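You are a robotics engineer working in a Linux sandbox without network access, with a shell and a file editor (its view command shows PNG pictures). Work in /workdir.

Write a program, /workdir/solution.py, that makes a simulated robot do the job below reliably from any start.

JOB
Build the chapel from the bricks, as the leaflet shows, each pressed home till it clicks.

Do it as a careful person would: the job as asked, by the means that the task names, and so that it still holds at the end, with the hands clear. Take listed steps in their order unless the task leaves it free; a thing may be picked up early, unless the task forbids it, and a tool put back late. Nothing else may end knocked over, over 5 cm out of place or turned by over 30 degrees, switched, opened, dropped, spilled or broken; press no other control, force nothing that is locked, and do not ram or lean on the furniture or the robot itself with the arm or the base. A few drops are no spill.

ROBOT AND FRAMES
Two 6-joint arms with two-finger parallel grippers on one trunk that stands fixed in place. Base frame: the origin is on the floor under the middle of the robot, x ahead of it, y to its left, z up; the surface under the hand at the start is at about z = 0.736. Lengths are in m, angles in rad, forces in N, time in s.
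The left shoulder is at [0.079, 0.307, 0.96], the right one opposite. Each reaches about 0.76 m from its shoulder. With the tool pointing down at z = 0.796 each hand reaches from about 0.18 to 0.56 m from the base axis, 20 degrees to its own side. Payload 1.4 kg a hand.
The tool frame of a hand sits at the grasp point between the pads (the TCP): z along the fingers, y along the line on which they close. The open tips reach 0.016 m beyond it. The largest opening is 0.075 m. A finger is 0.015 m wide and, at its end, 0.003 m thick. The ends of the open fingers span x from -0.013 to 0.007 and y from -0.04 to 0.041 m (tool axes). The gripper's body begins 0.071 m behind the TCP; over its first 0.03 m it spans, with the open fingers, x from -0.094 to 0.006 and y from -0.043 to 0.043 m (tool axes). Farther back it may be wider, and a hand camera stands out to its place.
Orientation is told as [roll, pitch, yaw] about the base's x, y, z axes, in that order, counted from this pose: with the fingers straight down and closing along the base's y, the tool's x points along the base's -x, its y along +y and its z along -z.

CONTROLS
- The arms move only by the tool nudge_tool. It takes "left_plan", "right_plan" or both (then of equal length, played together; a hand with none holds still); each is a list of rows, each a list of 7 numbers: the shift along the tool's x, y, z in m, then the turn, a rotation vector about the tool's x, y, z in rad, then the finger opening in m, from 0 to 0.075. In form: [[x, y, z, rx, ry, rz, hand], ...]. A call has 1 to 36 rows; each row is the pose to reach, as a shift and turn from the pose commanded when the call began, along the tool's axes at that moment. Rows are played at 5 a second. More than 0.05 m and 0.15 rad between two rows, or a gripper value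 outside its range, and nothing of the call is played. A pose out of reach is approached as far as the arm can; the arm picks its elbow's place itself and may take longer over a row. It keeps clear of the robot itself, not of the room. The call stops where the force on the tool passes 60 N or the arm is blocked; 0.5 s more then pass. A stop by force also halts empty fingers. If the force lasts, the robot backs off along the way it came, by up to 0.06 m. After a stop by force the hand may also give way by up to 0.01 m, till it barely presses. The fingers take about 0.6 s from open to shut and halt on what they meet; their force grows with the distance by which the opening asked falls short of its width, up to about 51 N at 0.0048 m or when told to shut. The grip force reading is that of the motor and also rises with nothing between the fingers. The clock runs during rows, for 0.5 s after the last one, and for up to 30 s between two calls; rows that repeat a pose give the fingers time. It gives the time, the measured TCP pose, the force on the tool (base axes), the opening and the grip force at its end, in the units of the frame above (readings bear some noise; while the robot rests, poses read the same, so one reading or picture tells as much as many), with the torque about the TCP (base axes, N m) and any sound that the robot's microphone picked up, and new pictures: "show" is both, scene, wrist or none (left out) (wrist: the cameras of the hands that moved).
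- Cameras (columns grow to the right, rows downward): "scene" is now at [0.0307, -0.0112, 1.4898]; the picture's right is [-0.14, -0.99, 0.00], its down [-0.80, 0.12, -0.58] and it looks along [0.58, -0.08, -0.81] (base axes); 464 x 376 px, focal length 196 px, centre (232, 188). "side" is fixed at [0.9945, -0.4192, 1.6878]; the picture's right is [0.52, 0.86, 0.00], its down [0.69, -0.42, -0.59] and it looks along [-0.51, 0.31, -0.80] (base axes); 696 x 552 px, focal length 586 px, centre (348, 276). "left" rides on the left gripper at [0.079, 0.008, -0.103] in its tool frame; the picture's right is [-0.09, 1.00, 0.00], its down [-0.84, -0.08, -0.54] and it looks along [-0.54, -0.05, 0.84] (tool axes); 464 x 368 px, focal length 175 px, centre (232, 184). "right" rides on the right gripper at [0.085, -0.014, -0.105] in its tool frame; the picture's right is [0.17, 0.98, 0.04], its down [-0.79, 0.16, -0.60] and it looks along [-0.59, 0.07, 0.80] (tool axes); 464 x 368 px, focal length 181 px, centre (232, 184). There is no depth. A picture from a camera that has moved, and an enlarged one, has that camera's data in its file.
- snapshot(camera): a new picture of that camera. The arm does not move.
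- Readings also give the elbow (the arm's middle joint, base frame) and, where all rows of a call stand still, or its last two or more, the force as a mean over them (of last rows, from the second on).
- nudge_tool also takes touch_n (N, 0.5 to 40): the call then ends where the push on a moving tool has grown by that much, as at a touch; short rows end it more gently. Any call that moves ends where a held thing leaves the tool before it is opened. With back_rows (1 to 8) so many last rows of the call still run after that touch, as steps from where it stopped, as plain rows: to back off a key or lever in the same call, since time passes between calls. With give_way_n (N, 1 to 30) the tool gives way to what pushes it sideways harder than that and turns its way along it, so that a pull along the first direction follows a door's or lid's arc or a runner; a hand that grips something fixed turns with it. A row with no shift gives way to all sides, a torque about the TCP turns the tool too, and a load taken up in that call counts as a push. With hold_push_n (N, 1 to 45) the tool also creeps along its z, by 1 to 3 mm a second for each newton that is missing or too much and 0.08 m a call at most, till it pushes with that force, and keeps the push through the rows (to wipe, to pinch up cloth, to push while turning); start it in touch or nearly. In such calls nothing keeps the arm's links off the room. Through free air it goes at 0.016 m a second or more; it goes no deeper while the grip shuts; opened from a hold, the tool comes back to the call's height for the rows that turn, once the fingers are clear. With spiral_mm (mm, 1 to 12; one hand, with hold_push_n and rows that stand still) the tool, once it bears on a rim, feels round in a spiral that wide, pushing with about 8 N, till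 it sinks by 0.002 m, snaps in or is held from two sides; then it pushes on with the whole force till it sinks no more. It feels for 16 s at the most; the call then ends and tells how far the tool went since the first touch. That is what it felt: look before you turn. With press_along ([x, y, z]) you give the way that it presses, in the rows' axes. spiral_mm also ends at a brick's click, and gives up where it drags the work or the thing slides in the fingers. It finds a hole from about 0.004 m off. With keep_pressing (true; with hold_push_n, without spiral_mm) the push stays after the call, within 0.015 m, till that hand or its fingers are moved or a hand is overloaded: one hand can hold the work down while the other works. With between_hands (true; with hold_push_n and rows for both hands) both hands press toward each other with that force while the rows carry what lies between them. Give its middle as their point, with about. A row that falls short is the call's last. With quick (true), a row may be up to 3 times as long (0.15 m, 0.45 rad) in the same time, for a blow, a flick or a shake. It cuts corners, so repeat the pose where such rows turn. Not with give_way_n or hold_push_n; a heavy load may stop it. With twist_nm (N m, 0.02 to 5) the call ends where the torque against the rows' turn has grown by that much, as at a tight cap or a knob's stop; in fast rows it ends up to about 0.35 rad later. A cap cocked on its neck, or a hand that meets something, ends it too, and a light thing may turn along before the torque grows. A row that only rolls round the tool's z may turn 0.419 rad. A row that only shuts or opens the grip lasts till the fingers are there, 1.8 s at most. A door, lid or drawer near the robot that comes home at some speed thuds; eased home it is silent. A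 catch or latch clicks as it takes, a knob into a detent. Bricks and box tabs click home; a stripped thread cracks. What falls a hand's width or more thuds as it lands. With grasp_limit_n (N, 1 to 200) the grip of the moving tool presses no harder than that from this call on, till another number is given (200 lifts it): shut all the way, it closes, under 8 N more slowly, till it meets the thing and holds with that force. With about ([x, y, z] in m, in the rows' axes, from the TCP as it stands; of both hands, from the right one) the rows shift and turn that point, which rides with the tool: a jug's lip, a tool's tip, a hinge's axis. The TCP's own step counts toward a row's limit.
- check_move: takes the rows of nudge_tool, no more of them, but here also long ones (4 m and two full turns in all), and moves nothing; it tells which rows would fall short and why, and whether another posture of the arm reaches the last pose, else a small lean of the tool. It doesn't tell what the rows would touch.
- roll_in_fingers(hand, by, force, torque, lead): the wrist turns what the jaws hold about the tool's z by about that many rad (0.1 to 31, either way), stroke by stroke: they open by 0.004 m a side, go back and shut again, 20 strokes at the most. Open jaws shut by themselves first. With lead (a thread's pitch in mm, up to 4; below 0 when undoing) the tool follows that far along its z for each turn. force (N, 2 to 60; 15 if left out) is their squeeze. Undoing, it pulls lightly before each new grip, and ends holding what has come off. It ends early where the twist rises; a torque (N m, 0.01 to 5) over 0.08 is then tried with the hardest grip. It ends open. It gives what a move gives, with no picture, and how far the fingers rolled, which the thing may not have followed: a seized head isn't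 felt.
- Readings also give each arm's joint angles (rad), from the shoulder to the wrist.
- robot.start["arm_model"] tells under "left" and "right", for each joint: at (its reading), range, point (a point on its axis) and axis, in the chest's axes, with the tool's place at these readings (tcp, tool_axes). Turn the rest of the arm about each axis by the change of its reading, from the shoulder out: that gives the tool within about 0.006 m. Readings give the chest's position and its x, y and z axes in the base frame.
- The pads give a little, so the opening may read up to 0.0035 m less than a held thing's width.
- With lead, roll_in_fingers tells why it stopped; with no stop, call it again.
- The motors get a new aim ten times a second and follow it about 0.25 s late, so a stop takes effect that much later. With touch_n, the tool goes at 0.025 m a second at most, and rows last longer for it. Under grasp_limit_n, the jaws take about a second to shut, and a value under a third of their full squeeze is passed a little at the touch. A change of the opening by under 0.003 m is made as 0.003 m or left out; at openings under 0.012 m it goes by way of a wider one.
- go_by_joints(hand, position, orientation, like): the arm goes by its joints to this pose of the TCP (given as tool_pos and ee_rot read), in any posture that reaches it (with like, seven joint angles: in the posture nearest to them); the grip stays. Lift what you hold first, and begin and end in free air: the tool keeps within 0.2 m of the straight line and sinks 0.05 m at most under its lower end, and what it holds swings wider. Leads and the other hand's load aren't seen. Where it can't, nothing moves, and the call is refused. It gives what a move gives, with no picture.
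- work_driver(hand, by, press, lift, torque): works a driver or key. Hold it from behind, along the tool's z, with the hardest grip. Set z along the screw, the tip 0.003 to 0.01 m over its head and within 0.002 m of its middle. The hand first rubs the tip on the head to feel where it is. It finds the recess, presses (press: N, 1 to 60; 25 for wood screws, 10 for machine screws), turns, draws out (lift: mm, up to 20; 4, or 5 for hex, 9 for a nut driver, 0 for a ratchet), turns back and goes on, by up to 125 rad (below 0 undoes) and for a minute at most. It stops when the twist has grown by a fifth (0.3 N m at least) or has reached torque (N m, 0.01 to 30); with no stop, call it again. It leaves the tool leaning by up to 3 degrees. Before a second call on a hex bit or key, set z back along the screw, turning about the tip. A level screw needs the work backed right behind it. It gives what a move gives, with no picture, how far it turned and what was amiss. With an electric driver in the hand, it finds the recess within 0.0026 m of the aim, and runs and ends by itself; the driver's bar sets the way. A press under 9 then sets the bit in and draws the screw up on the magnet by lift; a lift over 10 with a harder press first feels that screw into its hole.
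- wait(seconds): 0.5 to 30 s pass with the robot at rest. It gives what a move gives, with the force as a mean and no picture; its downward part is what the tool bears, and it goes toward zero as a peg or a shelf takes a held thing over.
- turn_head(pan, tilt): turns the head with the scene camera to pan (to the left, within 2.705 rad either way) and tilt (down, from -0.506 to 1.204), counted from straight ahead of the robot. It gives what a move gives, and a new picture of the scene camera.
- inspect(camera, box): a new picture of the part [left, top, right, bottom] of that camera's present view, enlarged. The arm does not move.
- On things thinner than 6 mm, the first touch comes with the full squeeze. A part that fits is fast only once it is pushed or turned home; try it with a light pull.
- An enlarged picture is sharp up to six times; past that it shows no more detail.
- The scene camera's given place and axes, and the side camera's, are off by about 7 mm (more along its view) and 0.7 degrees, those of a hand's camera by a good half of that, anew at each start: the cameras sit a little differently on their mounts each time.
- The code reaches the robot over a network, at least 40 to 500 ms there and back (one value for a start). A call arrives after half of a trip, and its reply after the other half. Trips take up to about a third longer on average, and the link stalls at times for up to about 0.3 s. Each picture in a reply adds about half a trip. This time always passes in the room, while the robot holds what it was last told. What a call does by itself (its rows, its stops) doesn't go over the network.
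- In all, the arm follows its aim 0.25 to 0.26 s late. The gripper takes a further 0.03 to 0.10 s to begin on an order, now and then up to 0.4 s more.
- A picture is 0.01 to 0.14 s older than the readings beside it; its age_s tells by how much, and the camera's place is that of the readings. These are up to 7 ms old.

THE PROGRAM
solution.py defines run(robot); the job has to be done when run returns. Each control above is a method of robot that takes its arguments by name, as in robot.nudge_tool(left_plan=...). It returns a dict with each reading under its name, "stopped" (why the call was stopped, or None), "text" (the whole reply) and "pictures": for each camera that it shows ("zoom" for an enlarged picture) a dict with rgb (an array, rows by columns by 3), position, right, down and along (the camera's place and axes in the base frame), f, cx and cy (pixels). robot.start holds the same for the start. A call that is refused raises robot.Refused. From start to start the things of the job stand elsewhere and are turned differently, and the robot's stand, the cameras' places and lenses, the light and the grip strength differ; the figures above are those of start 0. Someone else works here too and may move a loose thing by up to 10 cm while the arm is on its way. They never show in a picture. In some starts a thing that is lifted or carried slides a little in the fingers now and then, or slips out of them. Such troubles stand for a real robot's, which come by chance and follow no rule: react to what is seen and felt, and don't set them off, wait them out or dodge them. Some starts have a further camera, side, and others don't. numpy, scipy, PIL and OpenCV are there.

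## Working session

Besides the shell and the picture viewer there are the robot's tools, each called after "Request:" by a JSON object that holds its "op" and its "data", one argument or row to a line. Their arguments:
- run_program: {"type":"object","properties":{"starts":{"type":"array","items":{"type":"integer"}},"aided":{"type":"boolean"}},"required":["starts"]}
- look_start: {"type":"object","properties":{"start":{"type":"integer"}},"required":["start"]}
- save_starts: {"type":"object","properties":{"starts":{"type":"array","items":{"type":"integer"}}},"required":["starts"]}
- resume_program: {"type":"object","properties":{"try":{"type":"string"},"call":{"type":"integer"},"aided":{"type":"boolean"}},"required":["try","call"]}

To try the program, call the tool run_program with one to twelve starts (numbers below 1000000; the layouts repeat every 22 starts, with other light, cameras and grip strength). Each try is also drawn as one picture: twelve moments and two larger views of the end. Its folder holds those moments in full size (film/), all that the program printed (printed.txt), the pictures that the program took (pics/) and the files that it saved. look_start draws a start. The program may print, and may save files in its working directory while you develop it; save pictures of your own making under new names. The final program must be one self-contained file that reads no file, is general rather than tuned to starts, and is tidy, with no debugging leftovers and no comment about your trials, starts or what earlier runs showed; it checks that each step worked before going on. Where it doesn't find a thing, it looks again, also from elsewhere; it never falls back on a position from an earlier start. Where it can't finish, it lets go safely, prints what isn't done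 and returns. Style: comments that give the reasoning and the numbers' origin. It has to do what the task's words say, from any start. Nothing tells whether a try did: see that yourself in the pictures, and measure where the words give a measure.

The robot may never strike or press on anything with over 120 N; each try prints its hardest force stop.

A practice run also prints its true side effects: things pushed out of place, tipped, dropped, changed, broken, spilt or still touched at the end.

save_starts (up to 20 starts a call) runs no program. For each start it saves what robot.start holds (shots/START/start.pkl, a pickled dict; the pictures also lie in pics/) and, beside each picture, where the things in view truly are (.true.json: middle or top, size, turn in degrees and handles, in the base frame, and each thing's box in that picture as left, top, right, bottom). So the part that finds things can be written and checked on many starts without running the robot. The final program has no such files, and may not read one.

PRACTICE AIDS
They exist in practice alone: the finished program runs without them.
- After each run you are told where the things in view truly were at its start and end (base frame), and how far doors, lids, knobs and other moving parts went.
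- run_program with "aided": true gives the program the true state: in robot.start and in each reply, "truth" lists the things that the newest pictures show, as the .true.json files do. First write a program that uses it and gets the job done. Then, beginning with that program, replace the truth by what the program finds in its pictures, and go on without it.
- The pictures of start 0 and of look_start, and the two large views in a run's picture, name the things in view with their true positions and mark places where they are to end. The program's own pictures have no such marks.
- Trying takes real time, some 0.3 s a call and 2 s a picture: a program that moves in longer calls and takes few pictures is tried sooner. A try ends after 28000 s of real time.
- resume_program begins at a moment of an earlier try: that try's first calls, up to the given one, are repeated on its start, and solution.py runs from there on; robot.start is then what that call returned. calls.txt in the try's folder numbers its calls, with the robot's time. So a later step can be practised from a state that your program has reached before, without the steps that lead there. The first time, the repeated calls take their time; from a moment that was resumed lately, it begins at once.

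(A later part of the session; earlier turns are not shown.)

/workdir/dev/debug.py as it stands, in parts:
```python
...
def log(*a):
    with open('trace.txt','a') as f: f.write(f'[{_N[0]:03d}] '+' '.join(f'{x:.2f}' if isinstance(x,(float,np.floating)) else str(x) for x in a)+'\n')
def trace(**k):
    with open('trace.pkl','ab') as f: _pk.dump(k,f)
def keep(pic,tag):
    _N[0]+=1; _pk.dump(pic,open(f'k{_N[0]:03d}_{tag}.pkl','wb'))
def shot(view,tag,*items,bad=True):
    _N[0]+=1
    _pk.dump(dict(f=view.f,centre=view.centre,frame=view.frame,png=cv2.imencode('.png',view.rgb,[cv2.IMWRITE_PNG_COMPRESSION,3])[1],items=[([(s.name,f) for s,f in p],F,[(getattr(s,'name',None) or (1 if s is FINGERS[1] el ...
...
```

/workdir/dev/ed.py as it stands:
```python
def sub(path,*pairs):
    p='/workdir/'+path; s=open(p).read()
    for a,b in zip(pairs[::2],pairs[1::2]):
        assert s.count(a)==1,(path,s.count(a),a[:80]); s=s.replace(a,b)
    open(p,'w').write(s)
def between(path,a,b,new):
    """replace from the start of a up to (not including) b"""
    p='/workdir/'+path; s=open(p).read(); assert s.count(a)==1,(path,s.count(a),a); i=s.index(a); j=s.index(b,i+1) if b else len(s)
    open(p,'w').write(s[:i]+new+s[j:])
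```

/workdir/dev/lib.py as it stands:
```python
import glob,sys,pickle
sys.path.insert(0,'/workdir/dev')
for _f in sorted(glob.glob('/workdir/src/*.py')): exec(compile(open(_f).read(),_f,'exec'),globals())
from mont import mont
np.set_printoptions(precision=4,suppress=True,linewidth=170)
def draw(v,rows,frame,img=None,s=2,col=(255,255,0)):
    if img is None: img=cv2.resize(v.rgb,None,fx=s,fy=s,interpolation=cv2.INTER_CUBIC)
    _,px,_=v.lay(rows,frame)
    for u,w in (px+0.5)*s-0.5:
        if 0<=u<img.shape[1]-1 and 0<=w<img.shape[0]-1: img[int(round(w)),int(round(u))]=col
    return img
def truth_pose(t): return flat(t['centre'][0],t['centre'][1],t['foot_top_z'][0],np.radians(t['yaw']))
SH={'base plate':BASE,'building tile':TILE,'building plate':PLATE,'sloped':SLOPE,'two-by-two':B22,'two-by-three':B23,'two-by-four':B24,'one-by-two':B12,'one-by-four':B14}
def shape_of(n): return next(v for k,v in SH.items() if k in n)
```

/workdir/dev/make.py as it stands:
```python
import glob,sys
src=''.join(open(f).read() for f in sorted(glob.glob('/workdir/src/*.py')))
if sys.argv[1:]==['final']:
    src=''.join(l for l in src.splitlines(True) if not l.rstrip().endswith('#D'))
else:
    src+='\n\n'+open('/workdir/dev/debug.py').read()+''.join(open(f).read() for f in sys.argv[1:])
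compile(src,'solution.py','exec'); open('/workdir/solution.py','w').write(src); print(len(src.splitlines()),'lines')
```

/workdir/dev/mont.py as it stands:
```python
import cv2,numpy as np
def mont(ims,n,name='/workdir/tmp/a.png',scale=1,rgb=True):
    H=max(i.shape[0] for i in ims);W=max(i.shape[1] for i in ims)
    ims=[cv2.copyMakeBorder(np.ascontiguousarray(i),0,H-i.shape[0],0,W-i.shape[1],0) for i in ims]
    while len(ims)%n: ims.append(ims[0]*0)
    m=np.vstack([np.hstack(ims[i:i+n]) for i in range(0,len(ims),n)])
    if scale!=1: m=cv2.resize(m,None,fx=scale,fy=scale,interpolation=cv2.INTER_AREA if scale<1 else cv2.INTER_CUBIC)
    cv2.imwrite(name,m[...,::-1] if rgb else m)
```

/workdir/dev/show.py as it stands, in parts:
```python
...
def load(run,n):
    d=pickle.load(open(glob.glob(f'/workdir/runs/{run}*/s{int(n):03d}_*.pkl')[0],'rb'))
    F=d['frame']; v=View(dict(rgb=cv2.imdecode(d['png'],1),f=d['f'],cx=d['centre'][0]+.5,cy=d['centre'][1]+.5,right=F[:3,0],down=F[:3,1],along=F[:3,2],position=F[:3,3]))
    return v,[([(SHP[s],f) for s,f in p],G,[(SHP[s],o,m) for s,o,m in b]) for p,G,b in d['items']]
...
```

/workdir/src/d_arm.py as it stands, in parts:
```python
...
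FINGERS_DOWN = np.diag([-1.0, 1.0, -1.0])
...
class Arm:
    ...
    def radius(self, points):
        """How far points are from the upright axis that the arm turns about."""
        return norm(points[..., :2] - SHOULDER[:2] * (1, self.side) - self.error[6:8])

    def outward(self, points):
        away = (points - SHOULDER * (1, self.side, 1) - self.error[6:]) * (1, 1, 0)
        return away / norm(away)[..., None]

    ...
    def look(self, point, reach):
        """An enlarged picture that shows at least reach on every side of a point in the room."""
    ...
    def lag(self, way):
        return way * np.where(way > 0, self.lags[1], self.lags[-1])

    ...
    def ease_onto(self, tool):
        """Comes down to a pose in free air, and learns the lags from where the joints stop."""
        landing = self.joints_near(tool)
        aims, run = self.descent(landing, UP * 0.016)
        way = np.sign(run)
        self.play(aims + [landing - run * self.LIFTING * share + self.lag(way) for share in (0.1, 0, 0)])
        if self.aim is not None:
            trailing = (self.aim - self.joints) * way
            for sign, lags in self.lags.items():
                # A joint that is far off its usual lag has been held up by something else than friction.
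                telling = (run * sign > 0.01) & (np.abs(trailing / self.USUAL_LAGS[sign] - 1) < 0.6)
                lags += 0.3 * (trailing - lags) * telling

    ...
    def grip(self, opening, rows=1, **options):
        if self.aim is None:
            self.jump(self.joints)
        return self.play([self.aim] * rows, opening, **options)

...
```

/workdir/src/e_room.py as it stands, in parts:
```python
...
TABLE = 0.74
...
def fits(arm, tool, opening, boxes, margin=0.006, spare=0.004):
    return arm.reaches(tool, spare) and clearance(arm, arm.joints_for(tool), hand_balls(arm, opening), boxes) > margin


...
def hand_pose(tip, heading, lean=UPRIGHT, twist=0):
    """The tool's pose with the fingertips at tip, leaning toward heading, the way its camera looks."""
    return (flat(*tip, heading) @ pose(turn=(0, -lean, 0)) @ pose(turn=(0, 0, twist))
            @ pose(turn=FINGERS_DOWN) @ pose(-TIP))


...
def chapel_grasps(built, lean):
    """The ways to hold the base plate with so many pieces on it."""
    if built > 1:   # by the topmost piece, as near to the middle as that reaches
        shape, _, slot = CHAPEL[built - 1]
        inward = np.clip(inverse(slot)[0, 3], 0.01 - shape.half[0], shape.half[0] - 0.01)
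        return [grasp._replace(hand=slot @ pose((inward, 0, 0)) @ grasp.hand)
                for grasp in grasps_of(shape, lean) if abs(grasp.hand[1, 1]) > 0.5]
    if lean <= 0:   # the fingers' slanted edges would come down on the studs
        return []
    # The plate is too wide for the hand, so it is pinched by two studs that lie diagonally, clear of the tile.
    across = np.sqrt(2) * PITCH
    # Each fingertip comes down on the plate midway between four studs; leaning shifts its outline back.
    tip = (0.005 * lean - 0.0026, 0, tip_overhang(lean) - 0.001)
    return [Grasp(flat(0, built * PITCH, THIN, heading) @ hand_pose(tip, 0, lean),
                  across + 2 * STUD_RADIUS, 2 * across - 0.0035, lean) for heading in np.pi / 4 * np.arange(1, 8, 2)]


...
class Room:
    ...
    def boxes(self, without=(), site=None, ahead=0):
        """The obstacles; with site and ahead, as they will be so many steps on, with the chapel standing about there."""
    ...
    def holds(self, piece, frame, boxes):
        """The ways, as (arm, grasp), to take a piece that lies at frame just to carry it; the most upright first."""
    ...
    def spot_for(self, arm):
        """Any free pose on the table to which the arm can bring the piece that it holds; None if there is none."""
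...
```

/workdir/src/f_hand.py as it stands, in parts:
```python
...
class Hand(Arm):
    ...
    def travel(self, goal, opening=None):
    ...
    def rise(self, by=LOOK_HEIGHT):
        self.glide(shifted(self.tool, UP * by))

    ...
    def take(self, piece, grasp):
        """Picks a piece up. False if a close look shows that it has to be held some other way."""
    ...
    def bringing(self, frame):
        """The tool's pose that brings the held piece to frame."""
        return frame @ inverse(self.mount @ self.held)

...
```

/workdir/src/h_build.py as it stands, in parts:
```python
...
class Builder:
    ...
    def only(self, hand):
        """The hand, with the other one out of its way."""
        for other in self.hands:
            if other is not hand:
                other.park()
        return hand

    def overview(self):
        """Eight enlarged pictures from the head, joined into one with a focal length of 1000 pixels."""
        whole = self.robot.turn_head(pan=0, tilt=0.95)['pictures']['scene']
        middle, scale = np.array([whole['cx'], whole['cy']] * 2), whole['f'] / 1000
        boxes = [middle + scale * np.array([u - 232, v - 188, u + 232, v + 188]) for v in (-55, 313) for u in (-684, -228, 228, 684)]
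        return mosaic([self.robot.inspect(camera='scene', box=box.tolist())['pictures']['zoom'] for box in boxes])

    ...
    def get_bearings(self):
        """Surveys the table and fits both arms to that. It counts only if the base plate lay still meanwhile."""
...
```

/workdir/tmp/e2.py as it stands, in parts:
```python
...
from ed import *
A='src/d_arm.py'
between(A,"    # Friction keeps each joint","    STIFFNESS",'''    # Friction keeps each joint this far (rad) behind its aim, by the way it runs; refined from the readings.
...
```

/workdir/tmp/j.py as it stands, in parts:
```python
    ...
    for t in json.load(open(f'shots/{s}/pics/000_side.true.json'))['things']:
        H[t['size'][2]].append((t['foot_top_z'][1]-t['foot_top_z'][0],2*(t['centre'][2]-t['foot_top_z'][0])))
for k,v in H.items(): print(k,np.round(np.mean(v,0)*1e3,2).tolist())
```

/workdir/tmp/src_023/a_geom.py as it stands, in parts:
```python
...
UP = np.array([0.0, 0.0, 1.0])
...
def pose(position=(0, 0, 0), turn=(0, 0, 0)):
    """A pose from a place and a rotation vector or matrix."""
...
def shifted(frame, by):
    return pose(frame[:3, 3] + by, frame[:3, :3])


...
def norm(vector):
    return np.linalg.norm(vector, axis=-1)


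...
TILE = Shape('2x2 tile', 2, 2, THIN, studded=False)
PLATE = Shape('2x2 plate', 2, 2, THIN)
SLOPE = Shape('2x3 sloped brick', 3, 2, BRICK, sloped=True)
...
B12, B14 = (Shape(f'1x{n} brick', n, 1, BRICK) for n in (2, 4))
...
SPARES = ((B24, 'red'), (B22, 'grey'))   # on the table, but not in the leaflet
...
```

```bash
cd /workdir && cat > tmp/e.py <<'E'
import sys; sys.path.insert(0,'/workdir/dev')
from ed import *
sub('src/d_arm.py',"            trailing = (self.aim - self.joints) * way\n","            trailing = (self.aim - self.joints) * way\n            trace(kind='lag', arm=self.name, joints=self.joints, trailing=trailing, run=run, lag=self.lag(way) * way, tool=self.tool)  #D\n")
E
python3 tmp/e.py; cat > dev/exp6.py <<'E'

def _run(robot):
    b=Builder(robot); b.get_bearings(); room=b.room; rng=np.random.default_rng(int(robot.start['left_tool_pos'][0]*1e4))
    pieces=list(room.loose); pieces.sort(key=lambda p:-(p.shape in (TILE,PLATE,SLOPE,B14)))
    n=0
    for p in pieces:
        if (p.shape,p.colour) in SPARES or n>=11: continue
        hold=next(((a,g) for a,g in room.holds(p,p.frame,room.boxes([p])) if g.lean<.6),None)
        if hold is None: continue
        h,g=hold
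        try:
            if not b.only(h).take(p,g): continue
            F=room.spot_for(h)
            for _ in range(30):
                T=h.bringing(shifted(F,UP*rng.uniform(.06,.12))@pose(turn=np.append(rng.normal(0,.6,2),0)))
                if fits(h,T,.075,room.boxes([p]),.02): break
            h.travel(T); h.piece=None; p.frame=F; h.grip(.075,4); h.rise(.03); n+=1
        except Mishap as t:
            log('MISHAP',t); h.piece=None; h.grip(.075,4); h.rise()
    b.only(None); pic=b.overview(); r=robot.snapshot(camera='scene'); T=r['truth']
    keep(dict(pic,truth=T,head_error=b.head_error,plate=room.plate.frame),'fallen')
    z0=min(t['foot_top_z'][0] for t in T if 'base plate' in t['name'])
    for t in T:
        if t.get('tilt',0)>3 and 'leaflet' not in t['name']:
            log('FALLEN',t['name'],t['centre'],t['tilt'],t['yaw'],np.subtract(t['foot_top_z'],z0)*1000)
            c=np.array([*t['centre'][:2],TABLE+.01]); h=min(b.hands,key=lambda a:a.radius(c)); o=h.outward(c)
            tool=hand_pose(c+UP*.06,np.arctan2(o[1],o[0]))
            if fits(h,tool,.075,room.boxes()):
                try: b.only(h).travel(tool,.075); shot(h.look(c,.06),'fallen')
                except Mishap as t: log('MISHAP',t)
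    b.only(None)
    robot.nudge_tool(left_plan=[[0]*6+[.075]],right_plan=[[0]*6+[.075]],show='both')
E
python3 dev/make.py dev/exp6.py
```

```text
2179 lines
```

Request:
{"op": "run_program", "data": {
  "starts": [1,7,10,20],
  "aided": true
}}

```text
start 1: the program crashed; ended at 357 s after 202 calls; force stops 0; side effects: none; picture: runs/029_start1/film.png
truly, at the start (base frame, m): green base plate middle [0.509, -0.04, 0.743], turned -104.0 degrees; beige two-by-two building tile middle [0.457, -0.374, 0.741], turned -55.0 degrees; brown two-by-two brick middle [0.611, -0.481, 0.749], turned 97.0 degrees; grey two-by-three brick middle [0.338, -0.128, 0.749], turned -117.0 degrees; grey two-by-three brick middle [0.251, -0.317, 0.749], turned -172.0 degrees; blue two-by-three brick middle [0.643, 0.113, 0.749], turned -90.0 degrees; brown two-by-two brick middle [0.481, 0.151, 0.749], turned 5.0 degrees; purple two-by-three brick middle [0.552, 0.201, 0.749], turned 122.0 degrees; white two-by-four brick middle [0.677, -0.405, 0.749], turned 94.0 degrees; white two-by-four brick middle [0.449, -0.567, 0.749], turned 66.0 degrees; red two-by-three sloped brick middle [0.704, 0.239, 0.749], turned 92.0 degrees; white two-by-two brick middle [0.512, -0.195, 0.749], turned 151.0 degrees; red two-by-three sloped brick middle [0.371, 0.248, 0.749], turned -67.0 degrees; light blue two-by-two brick middle [0.372, -0.447, 0.749], turned -129.0 degrees; red two-by-two building plate middle [0.345, -0.22, 0.743], turned 52.0 degrees; yellow one-by-two brick middle [0.426, 0.252, 0.749], turned 92.0 degrees
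truly, at the end (base frame, m): 
Traceback (most recent call last):
  File "solution.py", line 2140, in run
    try: _run(_Tap(robot))
         ~~~~^^^^^^^^^^^^^
  File "solution.py", line 2169, in _run
    z0=min(t['foot_top_z'][0] for t in T if 'base plate' in t['name'])
ValueError: min() iterable argument is empty

start 7: the program crashed; ended at 365 s after 210 calls; force stops 0; side effects: none; picture: runs/029_start7/film.png
truly, at the start (base frame, m): green base plate middle [0.498, 0.095, 0.754], turned 74.0 degrees; beige two-by-two building tile middle [0.607, 0.054, 0.752], turned 153.0 degrees; brown two-by-two brick middle [0.304, 0.082, 0.761], turned 84.0 degrees; grey two-by-three brick middle [0.283, -0.264, 0.761], turned -45.0 degrees; grey two-by-three brick middle [0.575, -0.072, 0.761], turned 58.0 degrees; blue two-by-three brick middle [0.574, -0.168, 0.761], turned 22.0 degrees; brown two-by-two brick middle [0.62, 0.343, 0.761], turned -22.0 degrees; purple two-by-three brick middle [0.25, 0.469, 0.761], turned 156.0 degrees; white two-by-four brick middle [0.368, 0.494, 0.761], turned -111.0 degrees; white two-by-four brick middle [0.707, 0.304, 0.761], turned -154.0 degrees; red two-by-three sloped brick middle [0.501, 0.249, 0.761], turned 59.0 degrees; white two-by-two brick middle [0.563, 0.418, 0.761], turned 45.0 degrees; red two-by-three sloped brick middle [0.582, -0.267, 0.761], turned 98.0 degrees; light blue two-by-two brick middle [0.467, -0.116, 0.761], turned 148.0 degrees; red two-by-two building plate middle [0.44, -0.053, 0.754], turned 55.0 degrees; yellow one-by-two brick middle [0.384, 0.164, 0.761], turned 113.0 degrees
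truly, at the end (base frame, m): 
Traceback (most recent call last):
  File "solution.py", line 2140, in run
    try: _run(_Tap(robot))
         ~~~~^^^^^^^^^^^^^
  File "solution.py", line 2169, in _run
    z0=min(t['foot_top_z'][0] for t in T if 'base plate' in t['name'])
ValueError: min() iterable argument is empty

start 10: the program crashed; ended at 337 s after 195 calls; force stops 0; side effects: none; picture: runs/029_start10/film.png
truly, at the start (base frame, m): green base plate middle [0.457, -0.04, 0.746], turned 95.0 degrees; beige two-by-two building tile middle [0.576, -0.09, 0.744], turned -27.0 degrees; brown two-by-two brick middle [0.487, -0.418, 0.753], turned 171.0 degrees; grey two-by-three brick middle [0.559, -0.152, 0.753], turned -11.0 degrees; grey two-by-three brick middle [0.491, 0.201, 0.753], turned -124.0 degrees; blue two-by-three brick middle [0.594, 0.267, 0.753], turned -92.0 degrees; brown two-by-two brick middle [0.36, 0.111, 0.753], turned -10.0 degrees; purple two-by-three brick middle [0.37, -0.174, 0.753], turned -152.0 degrees; white two-by-four brick middle [0.462, 0.283, 0.753], turned -41.0 degrees; white two-by-four brick middle [0.338, 0.012, 0.753], turned 113.0 degrees; red two-by-three sloped brick middle [0.696, -0.13, 0.753], turned 19.0 degrees; white two-by-two brick middle [0.258, 0.186, 0.753], turned -169.0 degrees; red two-by-three sloped brick middle [0.486, -0.342, 0.753], turned 161.0 degrees; light blue two-by-two brick middle [0.4, 0.193, 0.753], turned -169.0 degrees; red two-by-two building plate middle [0.666, -0.223, 0.746], turned 40.0 degrees; yellow one-by-two brick middle [0.307, 0.345, 0.753], turned 13.0 degrees
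truly, at the end (base frame, m): 
Traceback (most recent call last):
  File "solution.py", line 2140, in run
    try: _run(_Tap(robot))
         ~~~~^^^^^^^^^^^^^
  File "solution.py", line 2169, in _run
    z0=min(t['foot_top_z'][0] for t in T if 'base plate' in t['name'])
ValueError: min() iterable argument is empty

start 20: the program crashed; ended at 304 s after 191 calls; force stops 0; side effects: none; picture: runs/029_start20/film.png
truly, at the start (base frame, m): green base plate middle [0.453, -0.031, 0.749], turned 74.0 degrees; beige two-by-two building tile middle [0.234, -0.022, 0.747], turned 145.0 degrees; brown two-by-two brick middle [0.559, 0.144, 0.755], turned 20.0 degrees; grey two-by-three brick middle [0.282, -0.219, 0.755], turned 78.0 degrees; grey two-by-three brick middle [0.584, -0.179, 0.755], turned -24.0 degrees; blue two-by-three brick middle [0.732, 0.321, 0.755], turned 98.0 degrees; brown two-by-two brick middle [0.627, 0.189, 0.755], turned -36.0 degrees; purple two-by-three brick middle [0.571, -0.109, 0.755], turned -12.0 degrees; white two-by-four brick middle [0.439, 0.163, 0.755], turned -23.0 degrees; white two-by-four brick middle [0.497, -0.206, 0.755], turned 149.0 degrees; red two-by-three sloped brick middle [0.446, -0.415, 0.755], turned 15.0 degrees; white two-by-two brick middle [0.512, -0.343, 0.755], turned -132.0 degrees; red two-by-three sloped brick middle [0.522, -0.458, 0.755], turned 7.0 degrees; light blue two-by-two brick middle [0.613, 0.067, 0.755], turned -75.0 degrees; red two-by-two building plate middle [0.614, -0.32, 0.749], turned 15.0 degrees; yellow one-by-two brick middle [0.385, -0.243, 0.755], turned -67.0 degrees
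truly, at the end (base frame, m): 
Traceback (most recent call last):
  File "solution.py", line 2140, in run
    try: _run(_Tap(robot))
         ~~~~^^^^^^^^^^^^^
  File "solution.py", line 2169, in _run
    z0=min(t['foot_top_z'][0] for t in T if 'base plate' in t['name'])
ValueError: min() iterable argument is empty
```

```bash
cd /workdir && cat > tmp/f1.py <<'E'
import sys,glob; sys.path.insert(0,'/workdir/dev')
from lib import *
ims=[]
for s in sys.argv[1:]:
    p=pickle.load(open(glob.glob(f'runs/029_start{s}/k*_fallen.pkl')[0],'rb')); print(p['rgb'].shape)
    ims.append(p['rgb'][130:650,250:1650])
cv2.imwrite('tmp/a.png',np.vstack(ims)[...,::-1])
E
python3 tmp/f1.py 1 7; tail -n 2 runs/029_start1/calls.txt; ls runs/029_start1/pics | tail -4
```

```text
(743, 1830, 3)
(743, 1831, 3)
201 356.4 s inspect
202 356.9 s snapshot
235_zoom.json
235_zoom.png
236_scene.json
236_scene.png
```

View /workdir/tmp/a.png

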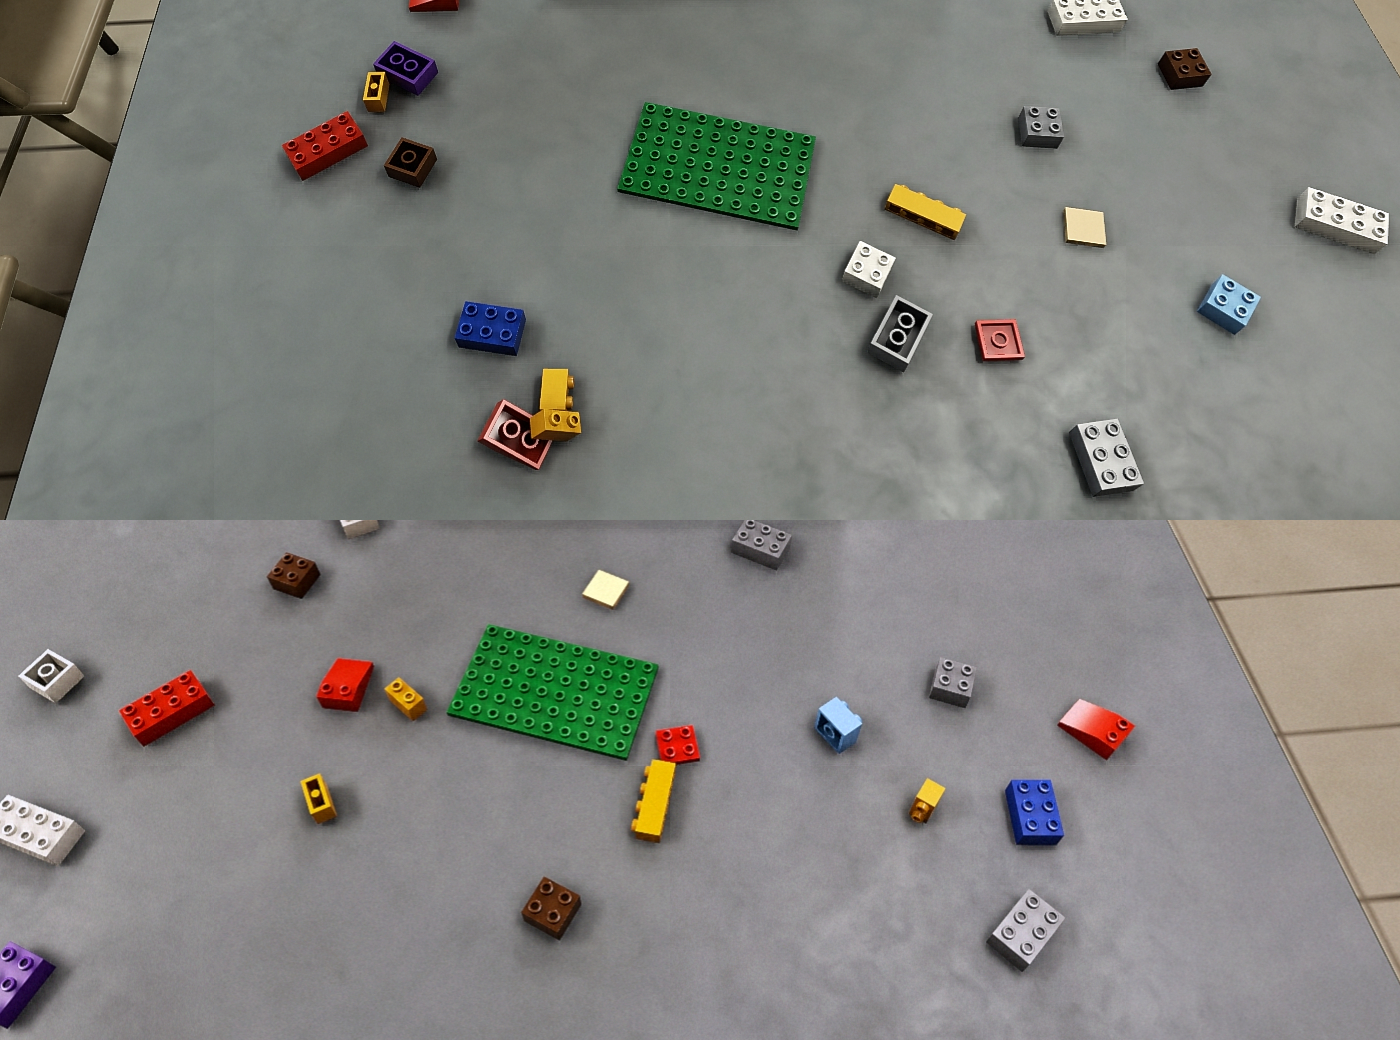

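```bash
cd /workdir && python3 tmp/f1.py 10 20; cat dev/lib.py | head -40; cat tmp/t6.py
```

```text
(742, 1831, 3)
(743, 1830, 3)
import glob,sys,pickle
sys.path.insert(0,'/workdir/dev')
for _f in sorted(glob.glob('/workdir/src/*.py')): exec(compile(open(_f).read(),_f,'exec'),globals())
from mont import mont
np.set_printoptions(precision=4,suppress=True,linewidth=170)
def draw(v,rows,frame,img=None,s=2,col=(255,255,0)):
    if img is None: img=cv2.resize(v.rgb,None,fx=s,fy=s,interpolation=cv2.INTER_CUBIC)
    _,px,_=v.lay(rows,frame)
    for u,w in (px+0.5)*s-0.5:
        if 0<=u<img.shape[1]-1 and 0<=w<img.shape[0]-1: img[int(round(w)),int(round(u))]=col
    return img
def truth_pose(t): return flat(t['centre'][0],t['centre'][1],t['foot_top_z'][0],np.radians(t['yaw']))
SH={'base plate':BASE,'building tile':TILE,'building plate':PLATE,'sloped':SLOPE,'two-by-two':B22,'two-by-three':B23,'two-by-four':B24,'one-by-two':B12,'one-by-four':B14}
def shape_of(n): return next(v for k,v in SH.items() if k in n)
import sys; sys.path.insert(0,'dev')
from lib import *
S={int(f[7:-4]):pickle.load(open(f,'rb')) for f in glob.glob('tmp/sv/*.pkl')}; out=pickle.load(open('tmp/maps.pkl','rb'))
for n in sorted(S):
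    pic,TR=S[n]; v=View(pic)
    ov=Overview(pic,v.frame,0.74); B=ov.base_plate([(BASE,np.eye(4))]); lift=UP*(0.74-B[2,3]); B=levelled(shifted(B,lift))
    ov=Overview(pic,shifted(v.frame,lift),0.74); L=ov.leaflet([(BASE,B)])
    found=ov.loose_pieces([(BASE,B)])
    P=named(found,[s[:2] for s in CHAPEL]+list(SPARES))
    bad=[]
    off=np.array(TR[0]['centre'][:2])-B[:2,3]
    for t in TR[1:]:
        p=min(P,key=lambda p:norm(p.frame[:2,3]+off-t['centre'][:2]))
        if p.shape is not shape_of(t['name']) or not t['name'].startswith(p.colour) or norm(p.frame[:2,3]+off-t['centre'][:2])>.02: bad.append((t['name'],t['centre'],p.name))
    print(n,len(found),len(P),bad,'worst colour %.1f'%max(min(colour_miss(s.colour,c) for c in STOCK[s.shape]) for s in found))
    out[n]=dict(plate=B,outline=ov.outline,leaflet=L,found=[(p.shape.name,p.colour,p.frame) for p in P])
pickle.dump(out,open('tmp/maps.pkl','wb'))
```

View /workdir/tmp/a.png

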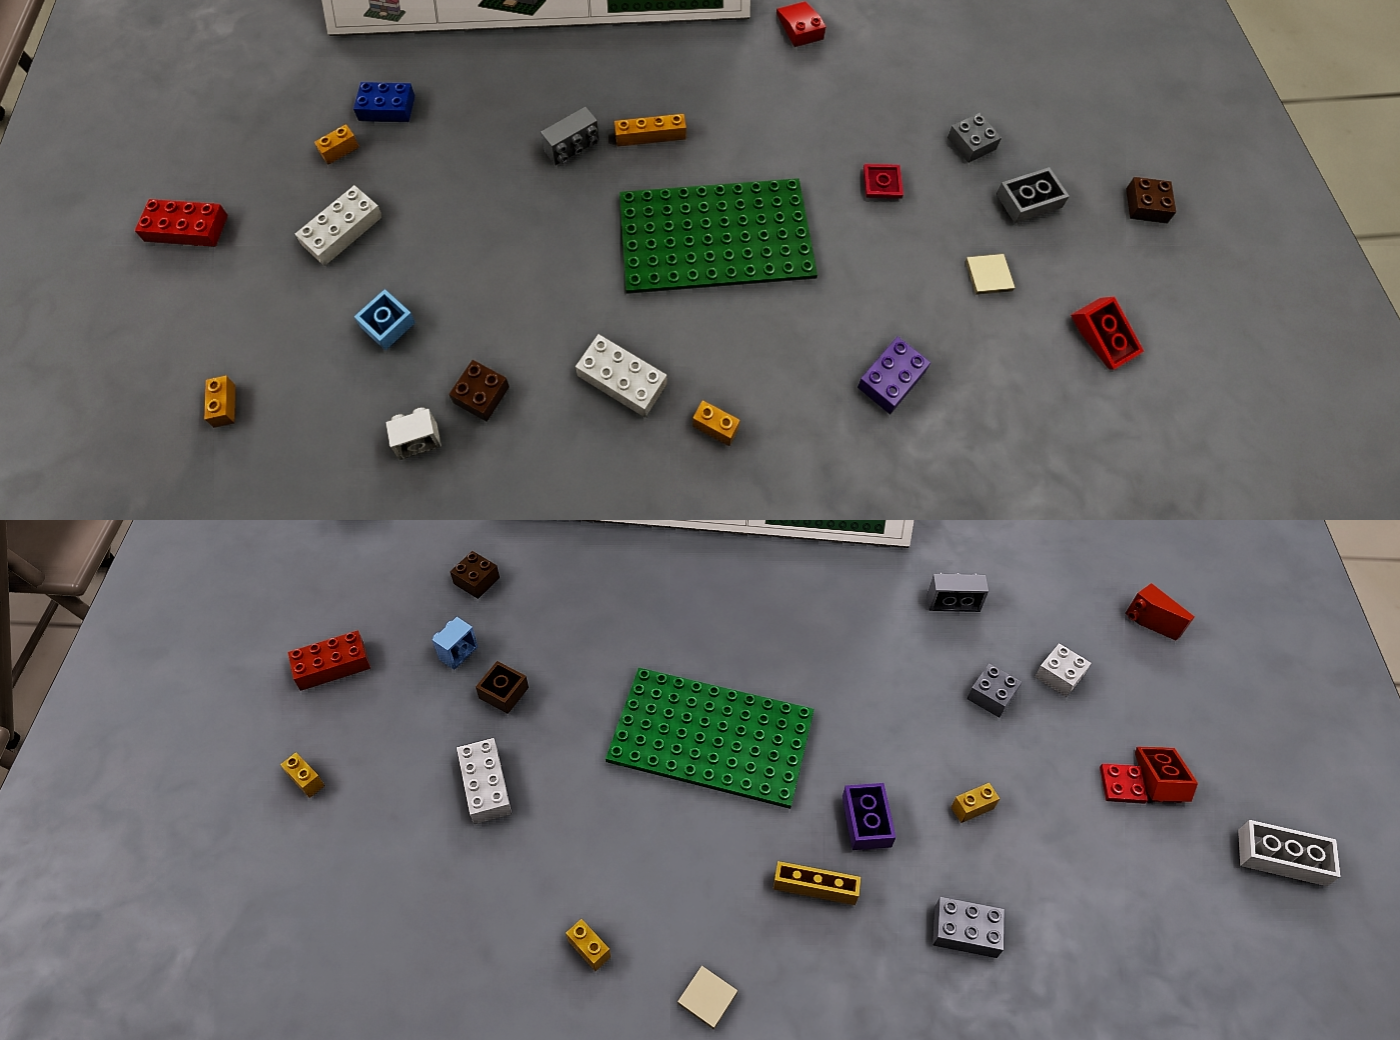

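```bash
cd /workdir && cat > dev/pr.py <<'E'
import sys,re
for a in sys.argv[1:]:
    run,steps=a.split(':'); steps=[int(s) for s in steps.split(',')]; buf=[]
    for l in open(f'/workdir/runs/{run}/trace.txt'):
        l=re.sub(r'\s+',' ',l).replace('[ ','[').replace(' ]',']'); w=l.split()
        if len(w)<2: continue
        b=re.findall(r'\[([^\]]*)\]',l)
        if w[1]=='peck': buf=[x for x in buf[-1:] if 'heard' in x]+[f'{w[0]} peck p[{b[2]}] rot[{" ".join(b[1].split()[3:])}]']
        elif w[1]=='press': buf.append(f'{w[2]}N p[{b[2]}] rot[{" ".join(b[1].split()[3:])}] F[{b[-1]}]')
        elif w[1]=='relaxed': buf.append(f'relaxed p[{b[2]}] rot[{" ".join(b[1].split()[3:])}]')
        elif w[1]=='top': buf.append(f'top{w[2]} Fz {b[1].split()[-1]} at[{b[2]}]')
        elif w[1]=='heard': buf.append(' '.join(w[1:]))
        elif w[1]=='BUILT' and int(w[2]) in steps: print(run,l); print('   '+'\n   '.join(buf))
E
python3 dev/pr.py 028_start11:4,5,11,12,17 028_start5:6 028_start16:14
```

```text
028_start11 [126] BUILT 4 grey 2x3 brick t 617.60 due 1 
   [111] peck p[-0.19 -0.34 3.] rot[-0.21 -0.18 0.17]
   15N p[-0.21 -0.33 2.8] rot[-0.16 -0.18 0.17] F[0.8, -0.7, 18.7]
   24N p[-0.12 -0.24 0.22] rot[-0.28 -0.24 0.18] F[0.9, -1.9, 27.1]
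   34N p[-0.14 -0.21 0.16] rot[-0.26 -0.22 0.16] F[0.9, -1.1, 36.1]
   44N p[-0.1 -0.23 0.13] rot[-0.26 -0.27 0.16] F[1.0, -1.4, 44.4]
   52N p[-0.11 -0.23 0.05] rot[-0.24 -0.19 0.15] F[1.3, -1.3, 51.0]
   relaxed p[-0.09 -0.19 0.01] rot[-0.34 -0.23 0.18]
   top8 Fz 6.5 at[-0.26 -4.57 20.07]
   top20 Fz 22.9 at[0.05 -7.06 17.05]
   top32 Fz 31.4 at[0.57 -10.87 11.31]
   top43 Fz 42.5 at[0.17 -12.32 9.15]
   top52 Fz 50.9 at[-0.88 -13.65 7.89]
028_start11 [151] BUILT 5 brown 2x2 brick t 721.70 due 0 
   [140] peck p[0.03 -0.1 3.16] rot[0.6 0.01 0.21]
   15N p[-0.01 -0.15 0.59] rot[0.78 0.03 0.22] F[0.7, -0.1, 16.9]
   24N p[-0.05 -0.17 0.58] rot[0.79 0.08 0.2] F[-1.2, 2.6, 26.8]
   34N p[0.04 -0.13 0.5] rot[0.75 0.08 0.21] F[-0.2, 1.8, 35.7]
   44N p[0.04 -0.09 0.5] rot[0.76 0.04 0.23] F[-1.3, 1.4, 45.2]
   52N p[0.08 -0.04 0.55] rot[0.75 0.02 0.25] F[-2.1, 3.4, 51.2]
   relaxed p[0.01 -0.24 0.35] rot[0.75 0.09 0.19]
   top8 Fz 7.9 at[-1.23 1.27 19.71]
   heard 'click'
   top20 Fz 22.8 at[-2.55 5.17 16.01]
028_start11 [266] BUILT 11 red 2x3 sloped brick t 1207.90 due 1 
   [252] peck p[0.17 0.01 3.11] rot[-0.05 0.36 0.44]
   15N p[0.21 0.04 2.87] rot[-0.03 0.38 0.46] F[-0.4, 0.5, 17.0]
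   24N p[0.28 0.01 0.3] rot[-0.01 0.44 0.43] F[0.6, -0.5, 24.0]
   34N p[0.31 0.17 0.24] rot[0.02 0.39 0.42] F[-1.5, 0.1, 33.5]
   44N p[0.26 0.02 0.22] rot[0.04 0.35 0.44] F[0.6, 1.4, 45.8]
   52N p[0.29 0.1 0.17] rot[0.04 0.34 0.45] F[-1.2, 3.2, 53.7]
   relaxed p[0.03 -0.01 0.39] rot[0.05 0.28 0.5]
   top8 Fz 10.1 at[16.39 -2.03 19.42]
   top20 Fz 22.1 at[13.3 -2.7 16.53]
   top32 Fz 36.7 at[10.88 -3.86 11.]
   top43 Fz 45.6 at[9.44 -4.98 9.7]
   top52 Fz 51.0 at[8.15 -5.49 7.99]
028_start11 [288] BUILT 12 red 2x3 sloped brick t 1294.90 due 1 
   [274] peck p[0.45 -0.38 2.85] rot[0.25 0.25 -0.47]
   15N p[0.55 -0.39 2.64] rot[0.24 0.3 -0.47] F[0.2, -1.6, 17.7]
   24N p[0.43 -0.41 0.71] rot[0.3 0.21 -0.43] F[0.5, -1.0, 25.6]
   34N p[0.55 -0.39 0.59] rot[0.35 0.27 -0.41] F[1.1, -1.1, 35.3]
   44N p[0.46 -0.38 0.67] rot[0.28 0.28 -0.43] F[-1.0, -3.0, 42.7]
   52N p[0.55 -0.32 0.53] rot[0.27 0.28 -0.42] F[-0.3, -3.7, 51.9]
   relaxed p[0.66 -0.23 0.3] rot[0.34 0.12 -0.31]
   top8 Fz 8.3 at[15.26 2.79 19.7]
   top20 Fz 23.6 at[15.21 3.42 17.24]
   top32 Fz 31.6 at[15.54 7.54 10.53]
   top43 Fz 43.4 at[16.87 8.48 8.67]
   top52 Fz 50.5 at[17.17 9.26 7.2]
028_start11 [435] BUILT 17 yellow 1x4 brick t 1801.50 due 1 
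   [420] peck p[0.23 0.27 0.67] rot[-0.02 -0.35 -0.33]
   15N p[0.31 0.3 0.8] rot[-0.04 -0.34 -0.37] F[1.1, 0.5, 16.9]
   24N p[0.27 0.26 0.84] rot[-0.02 -0.35 -0.33] F[0.9, 0.8, 25.1]
   34N p[0.18 0.2 0.62] rot[-0.02 -0.31 -0.4] F[0.2, 1.4, 34.3]
   44N p[-0.07 0.08 0.29] rot[0.06 -0.34 -0.25] F[0.6, 1.3, 44.0]
   52N p[0.31 0.23 0.81] rot[-0.08 -0.24 -0.34] F[0.0, 2.7, 51.2]
   relaxed p[-0.45 -0.01 0.03] rot[0.09 -0.35 -0.28]
   top8 Fz 13.1 at[0.51 1.01 21.51]
   top20 Fz 21.6 at[2.29 1.9 18.8]
   top32 Fz 31.7 at[4.45 2.73 12.36]
   top43 Fz 41.7 at[5.42 3.9 10.95]
   top52 Fz 49.2 at[6.34 4.17 9.54]
028_start5 [178] BUILT 6 blue 2x3 brick t 691.60 due 1 
   [163] peck p[-0.37 -0.06 3.02] rot[0.06 -0.4 -0.13]
   15N p[-0.34 -0.05 0.17] rot[0.13 -0.5 -0.11] F[0.4, -0.1, 16.8]
   24N p[-0.34 -0.05 0.14] rot[0.13 -0.49 -0.12] F[0.2, 1.9, 26.9]
   34N p[-0.31 -0.06 0.14] rot[0.14 -0.45 -0.09] F[-0.3, 0.8, 34.3]
   44N p[-0.32 -0.02 0.08] rot[0.13 -0.41 -0.08] F[-0.8, 2.7, 45.7]
   52N p[-0.33 -0.04 0.03] rot[0.15 -0.36 -0.09] F[-2.4, 3.2, 49.5]
   relaxed p[-0.26 -0.05 0.07] rot[0.19 -0.36 -0.08]
   top8 Fz 7.8 at[0.95 2.72 18.88]
   top20 Fz 20.8 at[2.14 6.01 15.26]
   top32 Fz 30.6 at[3.68 9.28 9.16]
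   top43 Fz 42.2 at[3.34 11.43 6.45]
   top52 Fz 50.7 at[2.62 13.05 4.63]
028_start16 [281] BUILT 14 red 2x2 plate t 1276.50 due 1 
   [267] peck p[-0.69 1.11 3.55] rot[0.21 -0. -0.4]
   15N p[-0.68 1.12 3.45] rot[0.16 -0.03 -0.38] F[0.4, -1.1, 16.3]
   24N p[-0.69 1.26 3.21] rot[0.4 0.05 -0.45] F[-0.8, -0.7, 27.0]
   34N p[-0.8 0.32 2.08] rot[0.39 0.1 -0.41] F[-0.1, 0.0, 34.2]
   44N p[-0.74 -0.15 2.] rot[0.47 0.16 -0.43] F[-1.3, 1.6, 44.4]
   52N p[0.01 -1.65 -0.03] rot[0.66 0.05 -0.25] F[-0.6, 0.9, 6.1]
   relaxed p[-0.32 -1.88 0.21] rot[0.69 0.02 -0.4]
   top8 Fz 8.8 at[-1.84 0.73 6.49]
   top20 Fz 23.4 at[-3.67 2.76 3.96]
   top32 Fz 33.2 at[-5.09 5.14 -1.19]
   top43 Fz 42.9 at[-5.85 6.34 -2.5]
   top52 Fz 52.6 at[-6.52 6.99 -3.52]
```

```bash
cd /workdir && cat > dev/call.py <<'E'
import sys,glob,json,pickle,numpy as np
run='/workdir/runs/'+sys.argv[1]
calls=[l.split() for l in open(run+'/calls.txt') if 'inspect' in l]
zs=sorted(glob.glob(run+'/pics/*_zoom.json'),key=lambda f:int(f.split('/')[-1].split('_')[0]))
J=[json.load(open(z)) for z in zs]; P=np.array([[*j['position'],j['f']/1e3] for j in J]); print(len(calls),len(zs))
for n in sys.argv[2:]:
    d=pickle.load(open(glob.glob(f'{run}/s{int(n):03d}_*.pkl')[0],'rb')); e=np.linalg.norm(P-[*d['frame'][:3,3],d['f']/1e3],axis=1); print(n,calls[e.argmin()],e.min())
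E
python3 dev/call.py 028_start11 117 146; cat > dev/exp5.py <<'E'

def _run(robot):
    name='left' if robot.start['left_finger_force']>20 and robot.start['left_width']>.01 else 'right'
    R=Rotation.from_euler('xyz',robot.start[name+'_ee_rot']).as_matrix()@FINGERS_DOWN
    def go(dz,n=3,**k):
        r=robot.nudge_tool(**{name+'_plan':[[*(R.T@(UP*dz*(i+1)/n)).tolist(),0,0,0,0] for i in range(n)]},show='both',**k)
        print(dz,'z',r[name+'_tool_pos'][2],[(x['name'][:12],x['centre'][2],x['tilt']) for x in r['truth'] if norm(np.subtract(x['centre'][:2],(.34,0)))<.07],r.get('heard'))
    go(0); go(.025); go(.02)
E
python3 dev/make.py dev/exp5.py
```

```text
497 497
117 ['357', '585.0', 's', 'inspect'] 0.0
146 ['427', '699.0', 's', 'inspect'] 0.0
2155 lines
```

Request:
{"op": "resume_program", "data": {
  "try": "028_start11",
  "call": 357,
  "aided": true
}}

```text
start 11: the program ran to its end; ended at 590 s after 3 calls; force stops 0; side effects: chapel is still touched; picture: runs/030_start11/film.png
truly, at the start (base frame, m): green base plate middle [0.624, -0.023, 0.755], turned 116.0 degrees; beige two-by-two building tile middle [0.415, -0.253, 0.753], turned 74.0 degrees; brown two-by-two brick middle [0.439, -0.376, 0.761], turned -164.0 degrees; grey two-by-three brick middle [0.562, -0.529, 0.761], turned -79.0 degrees; grey two-by-three brick middle [0.308, 0.152, 0.761], turned 107.0 degrees; blue two-by-three brick middle [0.598, -0.263, 0.761], turned 83.0 degrees; brown two-by-two brick middle [0.775, 0.197, 0.761], turned 44.0 degrees; purple two-by-three brick middle [0.791, 0.293, 0.761], turned -162.0 degrees; white two-by-four brick middle [0.448, -0.134, 0.761], turned -137.0 degrees; white two-by-four brick middle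 [0.402, -0.003, 0.761], turned -158.0 degrees; red two-by-three sloped brick middle [0.688, -0.44, 0.761], turned -95.0 degrees; white two-by-two brick middle [0.582, -0.358, 0.761], turned 173.0 degrees; red two-by-three sloped brick middle [0.382, 0.172, 0.761], turned -170.0 degrees; light blue two-by-two brick middle [0.475, -0.23, 0.761], turned 8.0 degrees; red two-by-two building plate middle [0.68, -0.191, 0.755], turned -24.0 degrees; yellow one-by-two brick middle [0.487, 0.317, 0.761], turned 24.0 degrees
truly, at the end (base frame, m): green base plate middle [0.324, -0.024, 0.767], turned 120.0 degrees; beige two-by-two building tile middle [0.31, -0.032, 0.772], turned -150.0 degrees; brown two-by-two brick middle [0.338, -0.016, 0.779], turned -150.0 degrees; grey two-by-three brick middle [0.358, -0.051, 0.779], turned 120.0 degrees; grey two-by-three brick middle [0.318, 0.019, 0.778], turned 120.0 degrees; blue two-by-three brick middle [0.563, -0.26, 0.761], turned 95.0 degrees; brown two-by-two brick middle [0.51, 0.4, 0.761], turned 102.0 degrees; purple two-by-three brick middle [0.413, 0.403, 0.761], turned -164.0 degrees; white two-by-four brick middle [0.448, -0.134, 0.761], turned -137.0 degrees; white two-by-four brick middle [0.485, 0.222, 0.761], turned -99.0 degrees; red two-by-three sloped brick middle [0.406, -0.577, 0.761], turned -128.0 degrees; white two-by-two brick middle [0.582, -0.358, 0.761], turned 173.0 degrees; red two-by-three sloped brick middle [0.382, 0.172, 0.761], turned -170.0 degrees; light blue two-by-two brick middle [0.475, -0.23, 0.761], turned 8.0 degrees; red two-by-two building plate middle [0.504, -0.313, 0.755], turned -1.0 degrees; yellow one-by-two brick middle [0.487, 0.317, 0.761], turned 24.0 degrees
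0 z 0.7828 [('green base p', 0.755, 0), ('beige two-by', 0.759, 0), ('brown two-by', 0.768, 0), ('grey two-by-', 0.768, 0), ('grey two-by-', 0.768, 0)] None
0.025 z 0.7851 [('green base p', 0.756, 1), ('beige two-by', 0.761, 1), ('brown two-by', 0.769, 2), ('grey two-by-', 0.769, 1), ('grey two-by-', 0.769, 1)] None
0.02 z 0.7951 [('green base p', 0.766, 3), ('beige two-by', 0.772, 3), ('brown two-by', 0.778, 4), ('grey two-by-', 0.779, 3), ('grey two-by-', 0.778, 3)] None
```

Request:
{"op": "resume_program", "data": {
  "try": "028_start11",
  "call": 427,
  "aided": true
}}

```text
start 11: the program ran to its end; ended at 704 s after 3 calls; force stops 0; side effects: chapel is still touched; picture: runs/031_start11/film.png
truly, at the start (base frame, m): green base plate middle [0.624, -0.023, 0.755], turned 116.0 degrees; beige two-by-two building tile middle [0.415, -0.253, 0.753], turned 74.0 degrees; brown two-by-two brick middle [0.439, -0.376, 0.761], turned -164.0 degrees; grey two-by-three brick middle [0.562, -0.529, 0.761], turned -79.0 degrees; grey two-by-three brick middle [0.308, 0.152, 0.761], turned 107.0 degrees; blue two-by-three brick middle [0.598, -0.263, 0.761], turned 83.0 degrees; brown two-by-two brick middle [0.775, 0.197, 0.761], turned 44.0 degrees; purple two-by-three brick middle [0.791, 0.293, 0.761], turned -162.0 degrees; white two-by-four brick middle [0.448, -0.134, 0.761], turned -137.0 degrees; white two-by-four brick middle [0.402, -0.003, 0.761], turned -158.0 degrees; red two-by-three sloped brick middle [0.688, -0.44, 0.761], turned -95.0 degrees; white two-by-two brick middle [0.582, -0.358, 0.761], turned 173.0 degrees; red two-by-three sloped brick middle [0.382, 0.172, 0.761], turned -170.0 degrees; light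 blue two-by-two brick middle [0.475, -0.23, 0.761], turned 8.0 degrees; red two-by-two building plate middle [0.68, -0.191, 0.755], turned -24.0 degrees; yellow one-by-two brick middle [0.487, 0.317, 0.761], turned 24.0 degrees
truly, at the end (base frame, m): green base plate middle [0.323, -0.002, 0.767], turned 118.0 degrees; beige two-by-two building tile middle [0.309, -0.01, 0.772], turned -152.0 degrees; brown two-by-two brick middle [0.337, 0.004, 0.78], turned -152.0 degrees; grey two-by-three brick middle [0.356, -0.031, 0.777], turned 118.0 degrees; grey two-by-three brick middle [0.319, 0.04, 0.783], turned 118.0 degrees; blue two-by-three brick middle [0.563, -0.26, 0.761], turned 95.0 degrees; brown two-by-two brick middle [0.339, 0.003, 0.799], turned 28.0 degrees; purple two-by-three brick middle [0.413, 0.403, 0.761], turned -164.0 degrees; white two-by-four brick middle [0.448, -0.134, 0.761], turned -137.0 degrees; white two-by-four brick middle [0.485, 0.222, 0.761], turned -99.0 degrees; red two-by-three sloped brick middle [0.406, -0.577, 0.761], turned -128.0 degrees; white two-by-two brick middle [0.582, -0.358, 0.761], turned 173.0 degrees; red two-by-three sloped brick middle [0.382, 0.172, 0.761], turned -170.0 degrees; light blue two-by-two brick middle [0.475, -0.23, 0.761], turned 8.0 degrees; red two-by-two building plate middle [0.504, -0.313, 0.755], turned -1.0 degrees; yellow one-by-two brick middle [0.487, 0.317, 0.761], turned 24.0 degrees
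0 z 0.8002 [('green base p', 0.755, 0), ('beige two-by', 0.759, 0), ('brown two-by', 0.768, 0), ('grey two-by-', 0.768, 0), ('grey two-by-', 0.768, 0), ('brown two-by', 0.787, 1)] None
0.025 z 0.8039 [('green base p', 0.757, 2), ('beige two-by', 0.762, 2), ('brown two-by', 0.77, 2), ('grey two-by-', 0.769, 2), ('grey two-by-', 0.771, 2), ('brown two-by', 0.789, 3)] None
0.02 z 0.8135 [('green base p', 0.767, 4), ('beige two-by', 0.771, 4), ('brown two-by', 0.779, 4), ('grey two-by-', 0.776, 4), ('grey two-by-', 0.782, 5), ('brown two-by', 0.799, 6)] None
```

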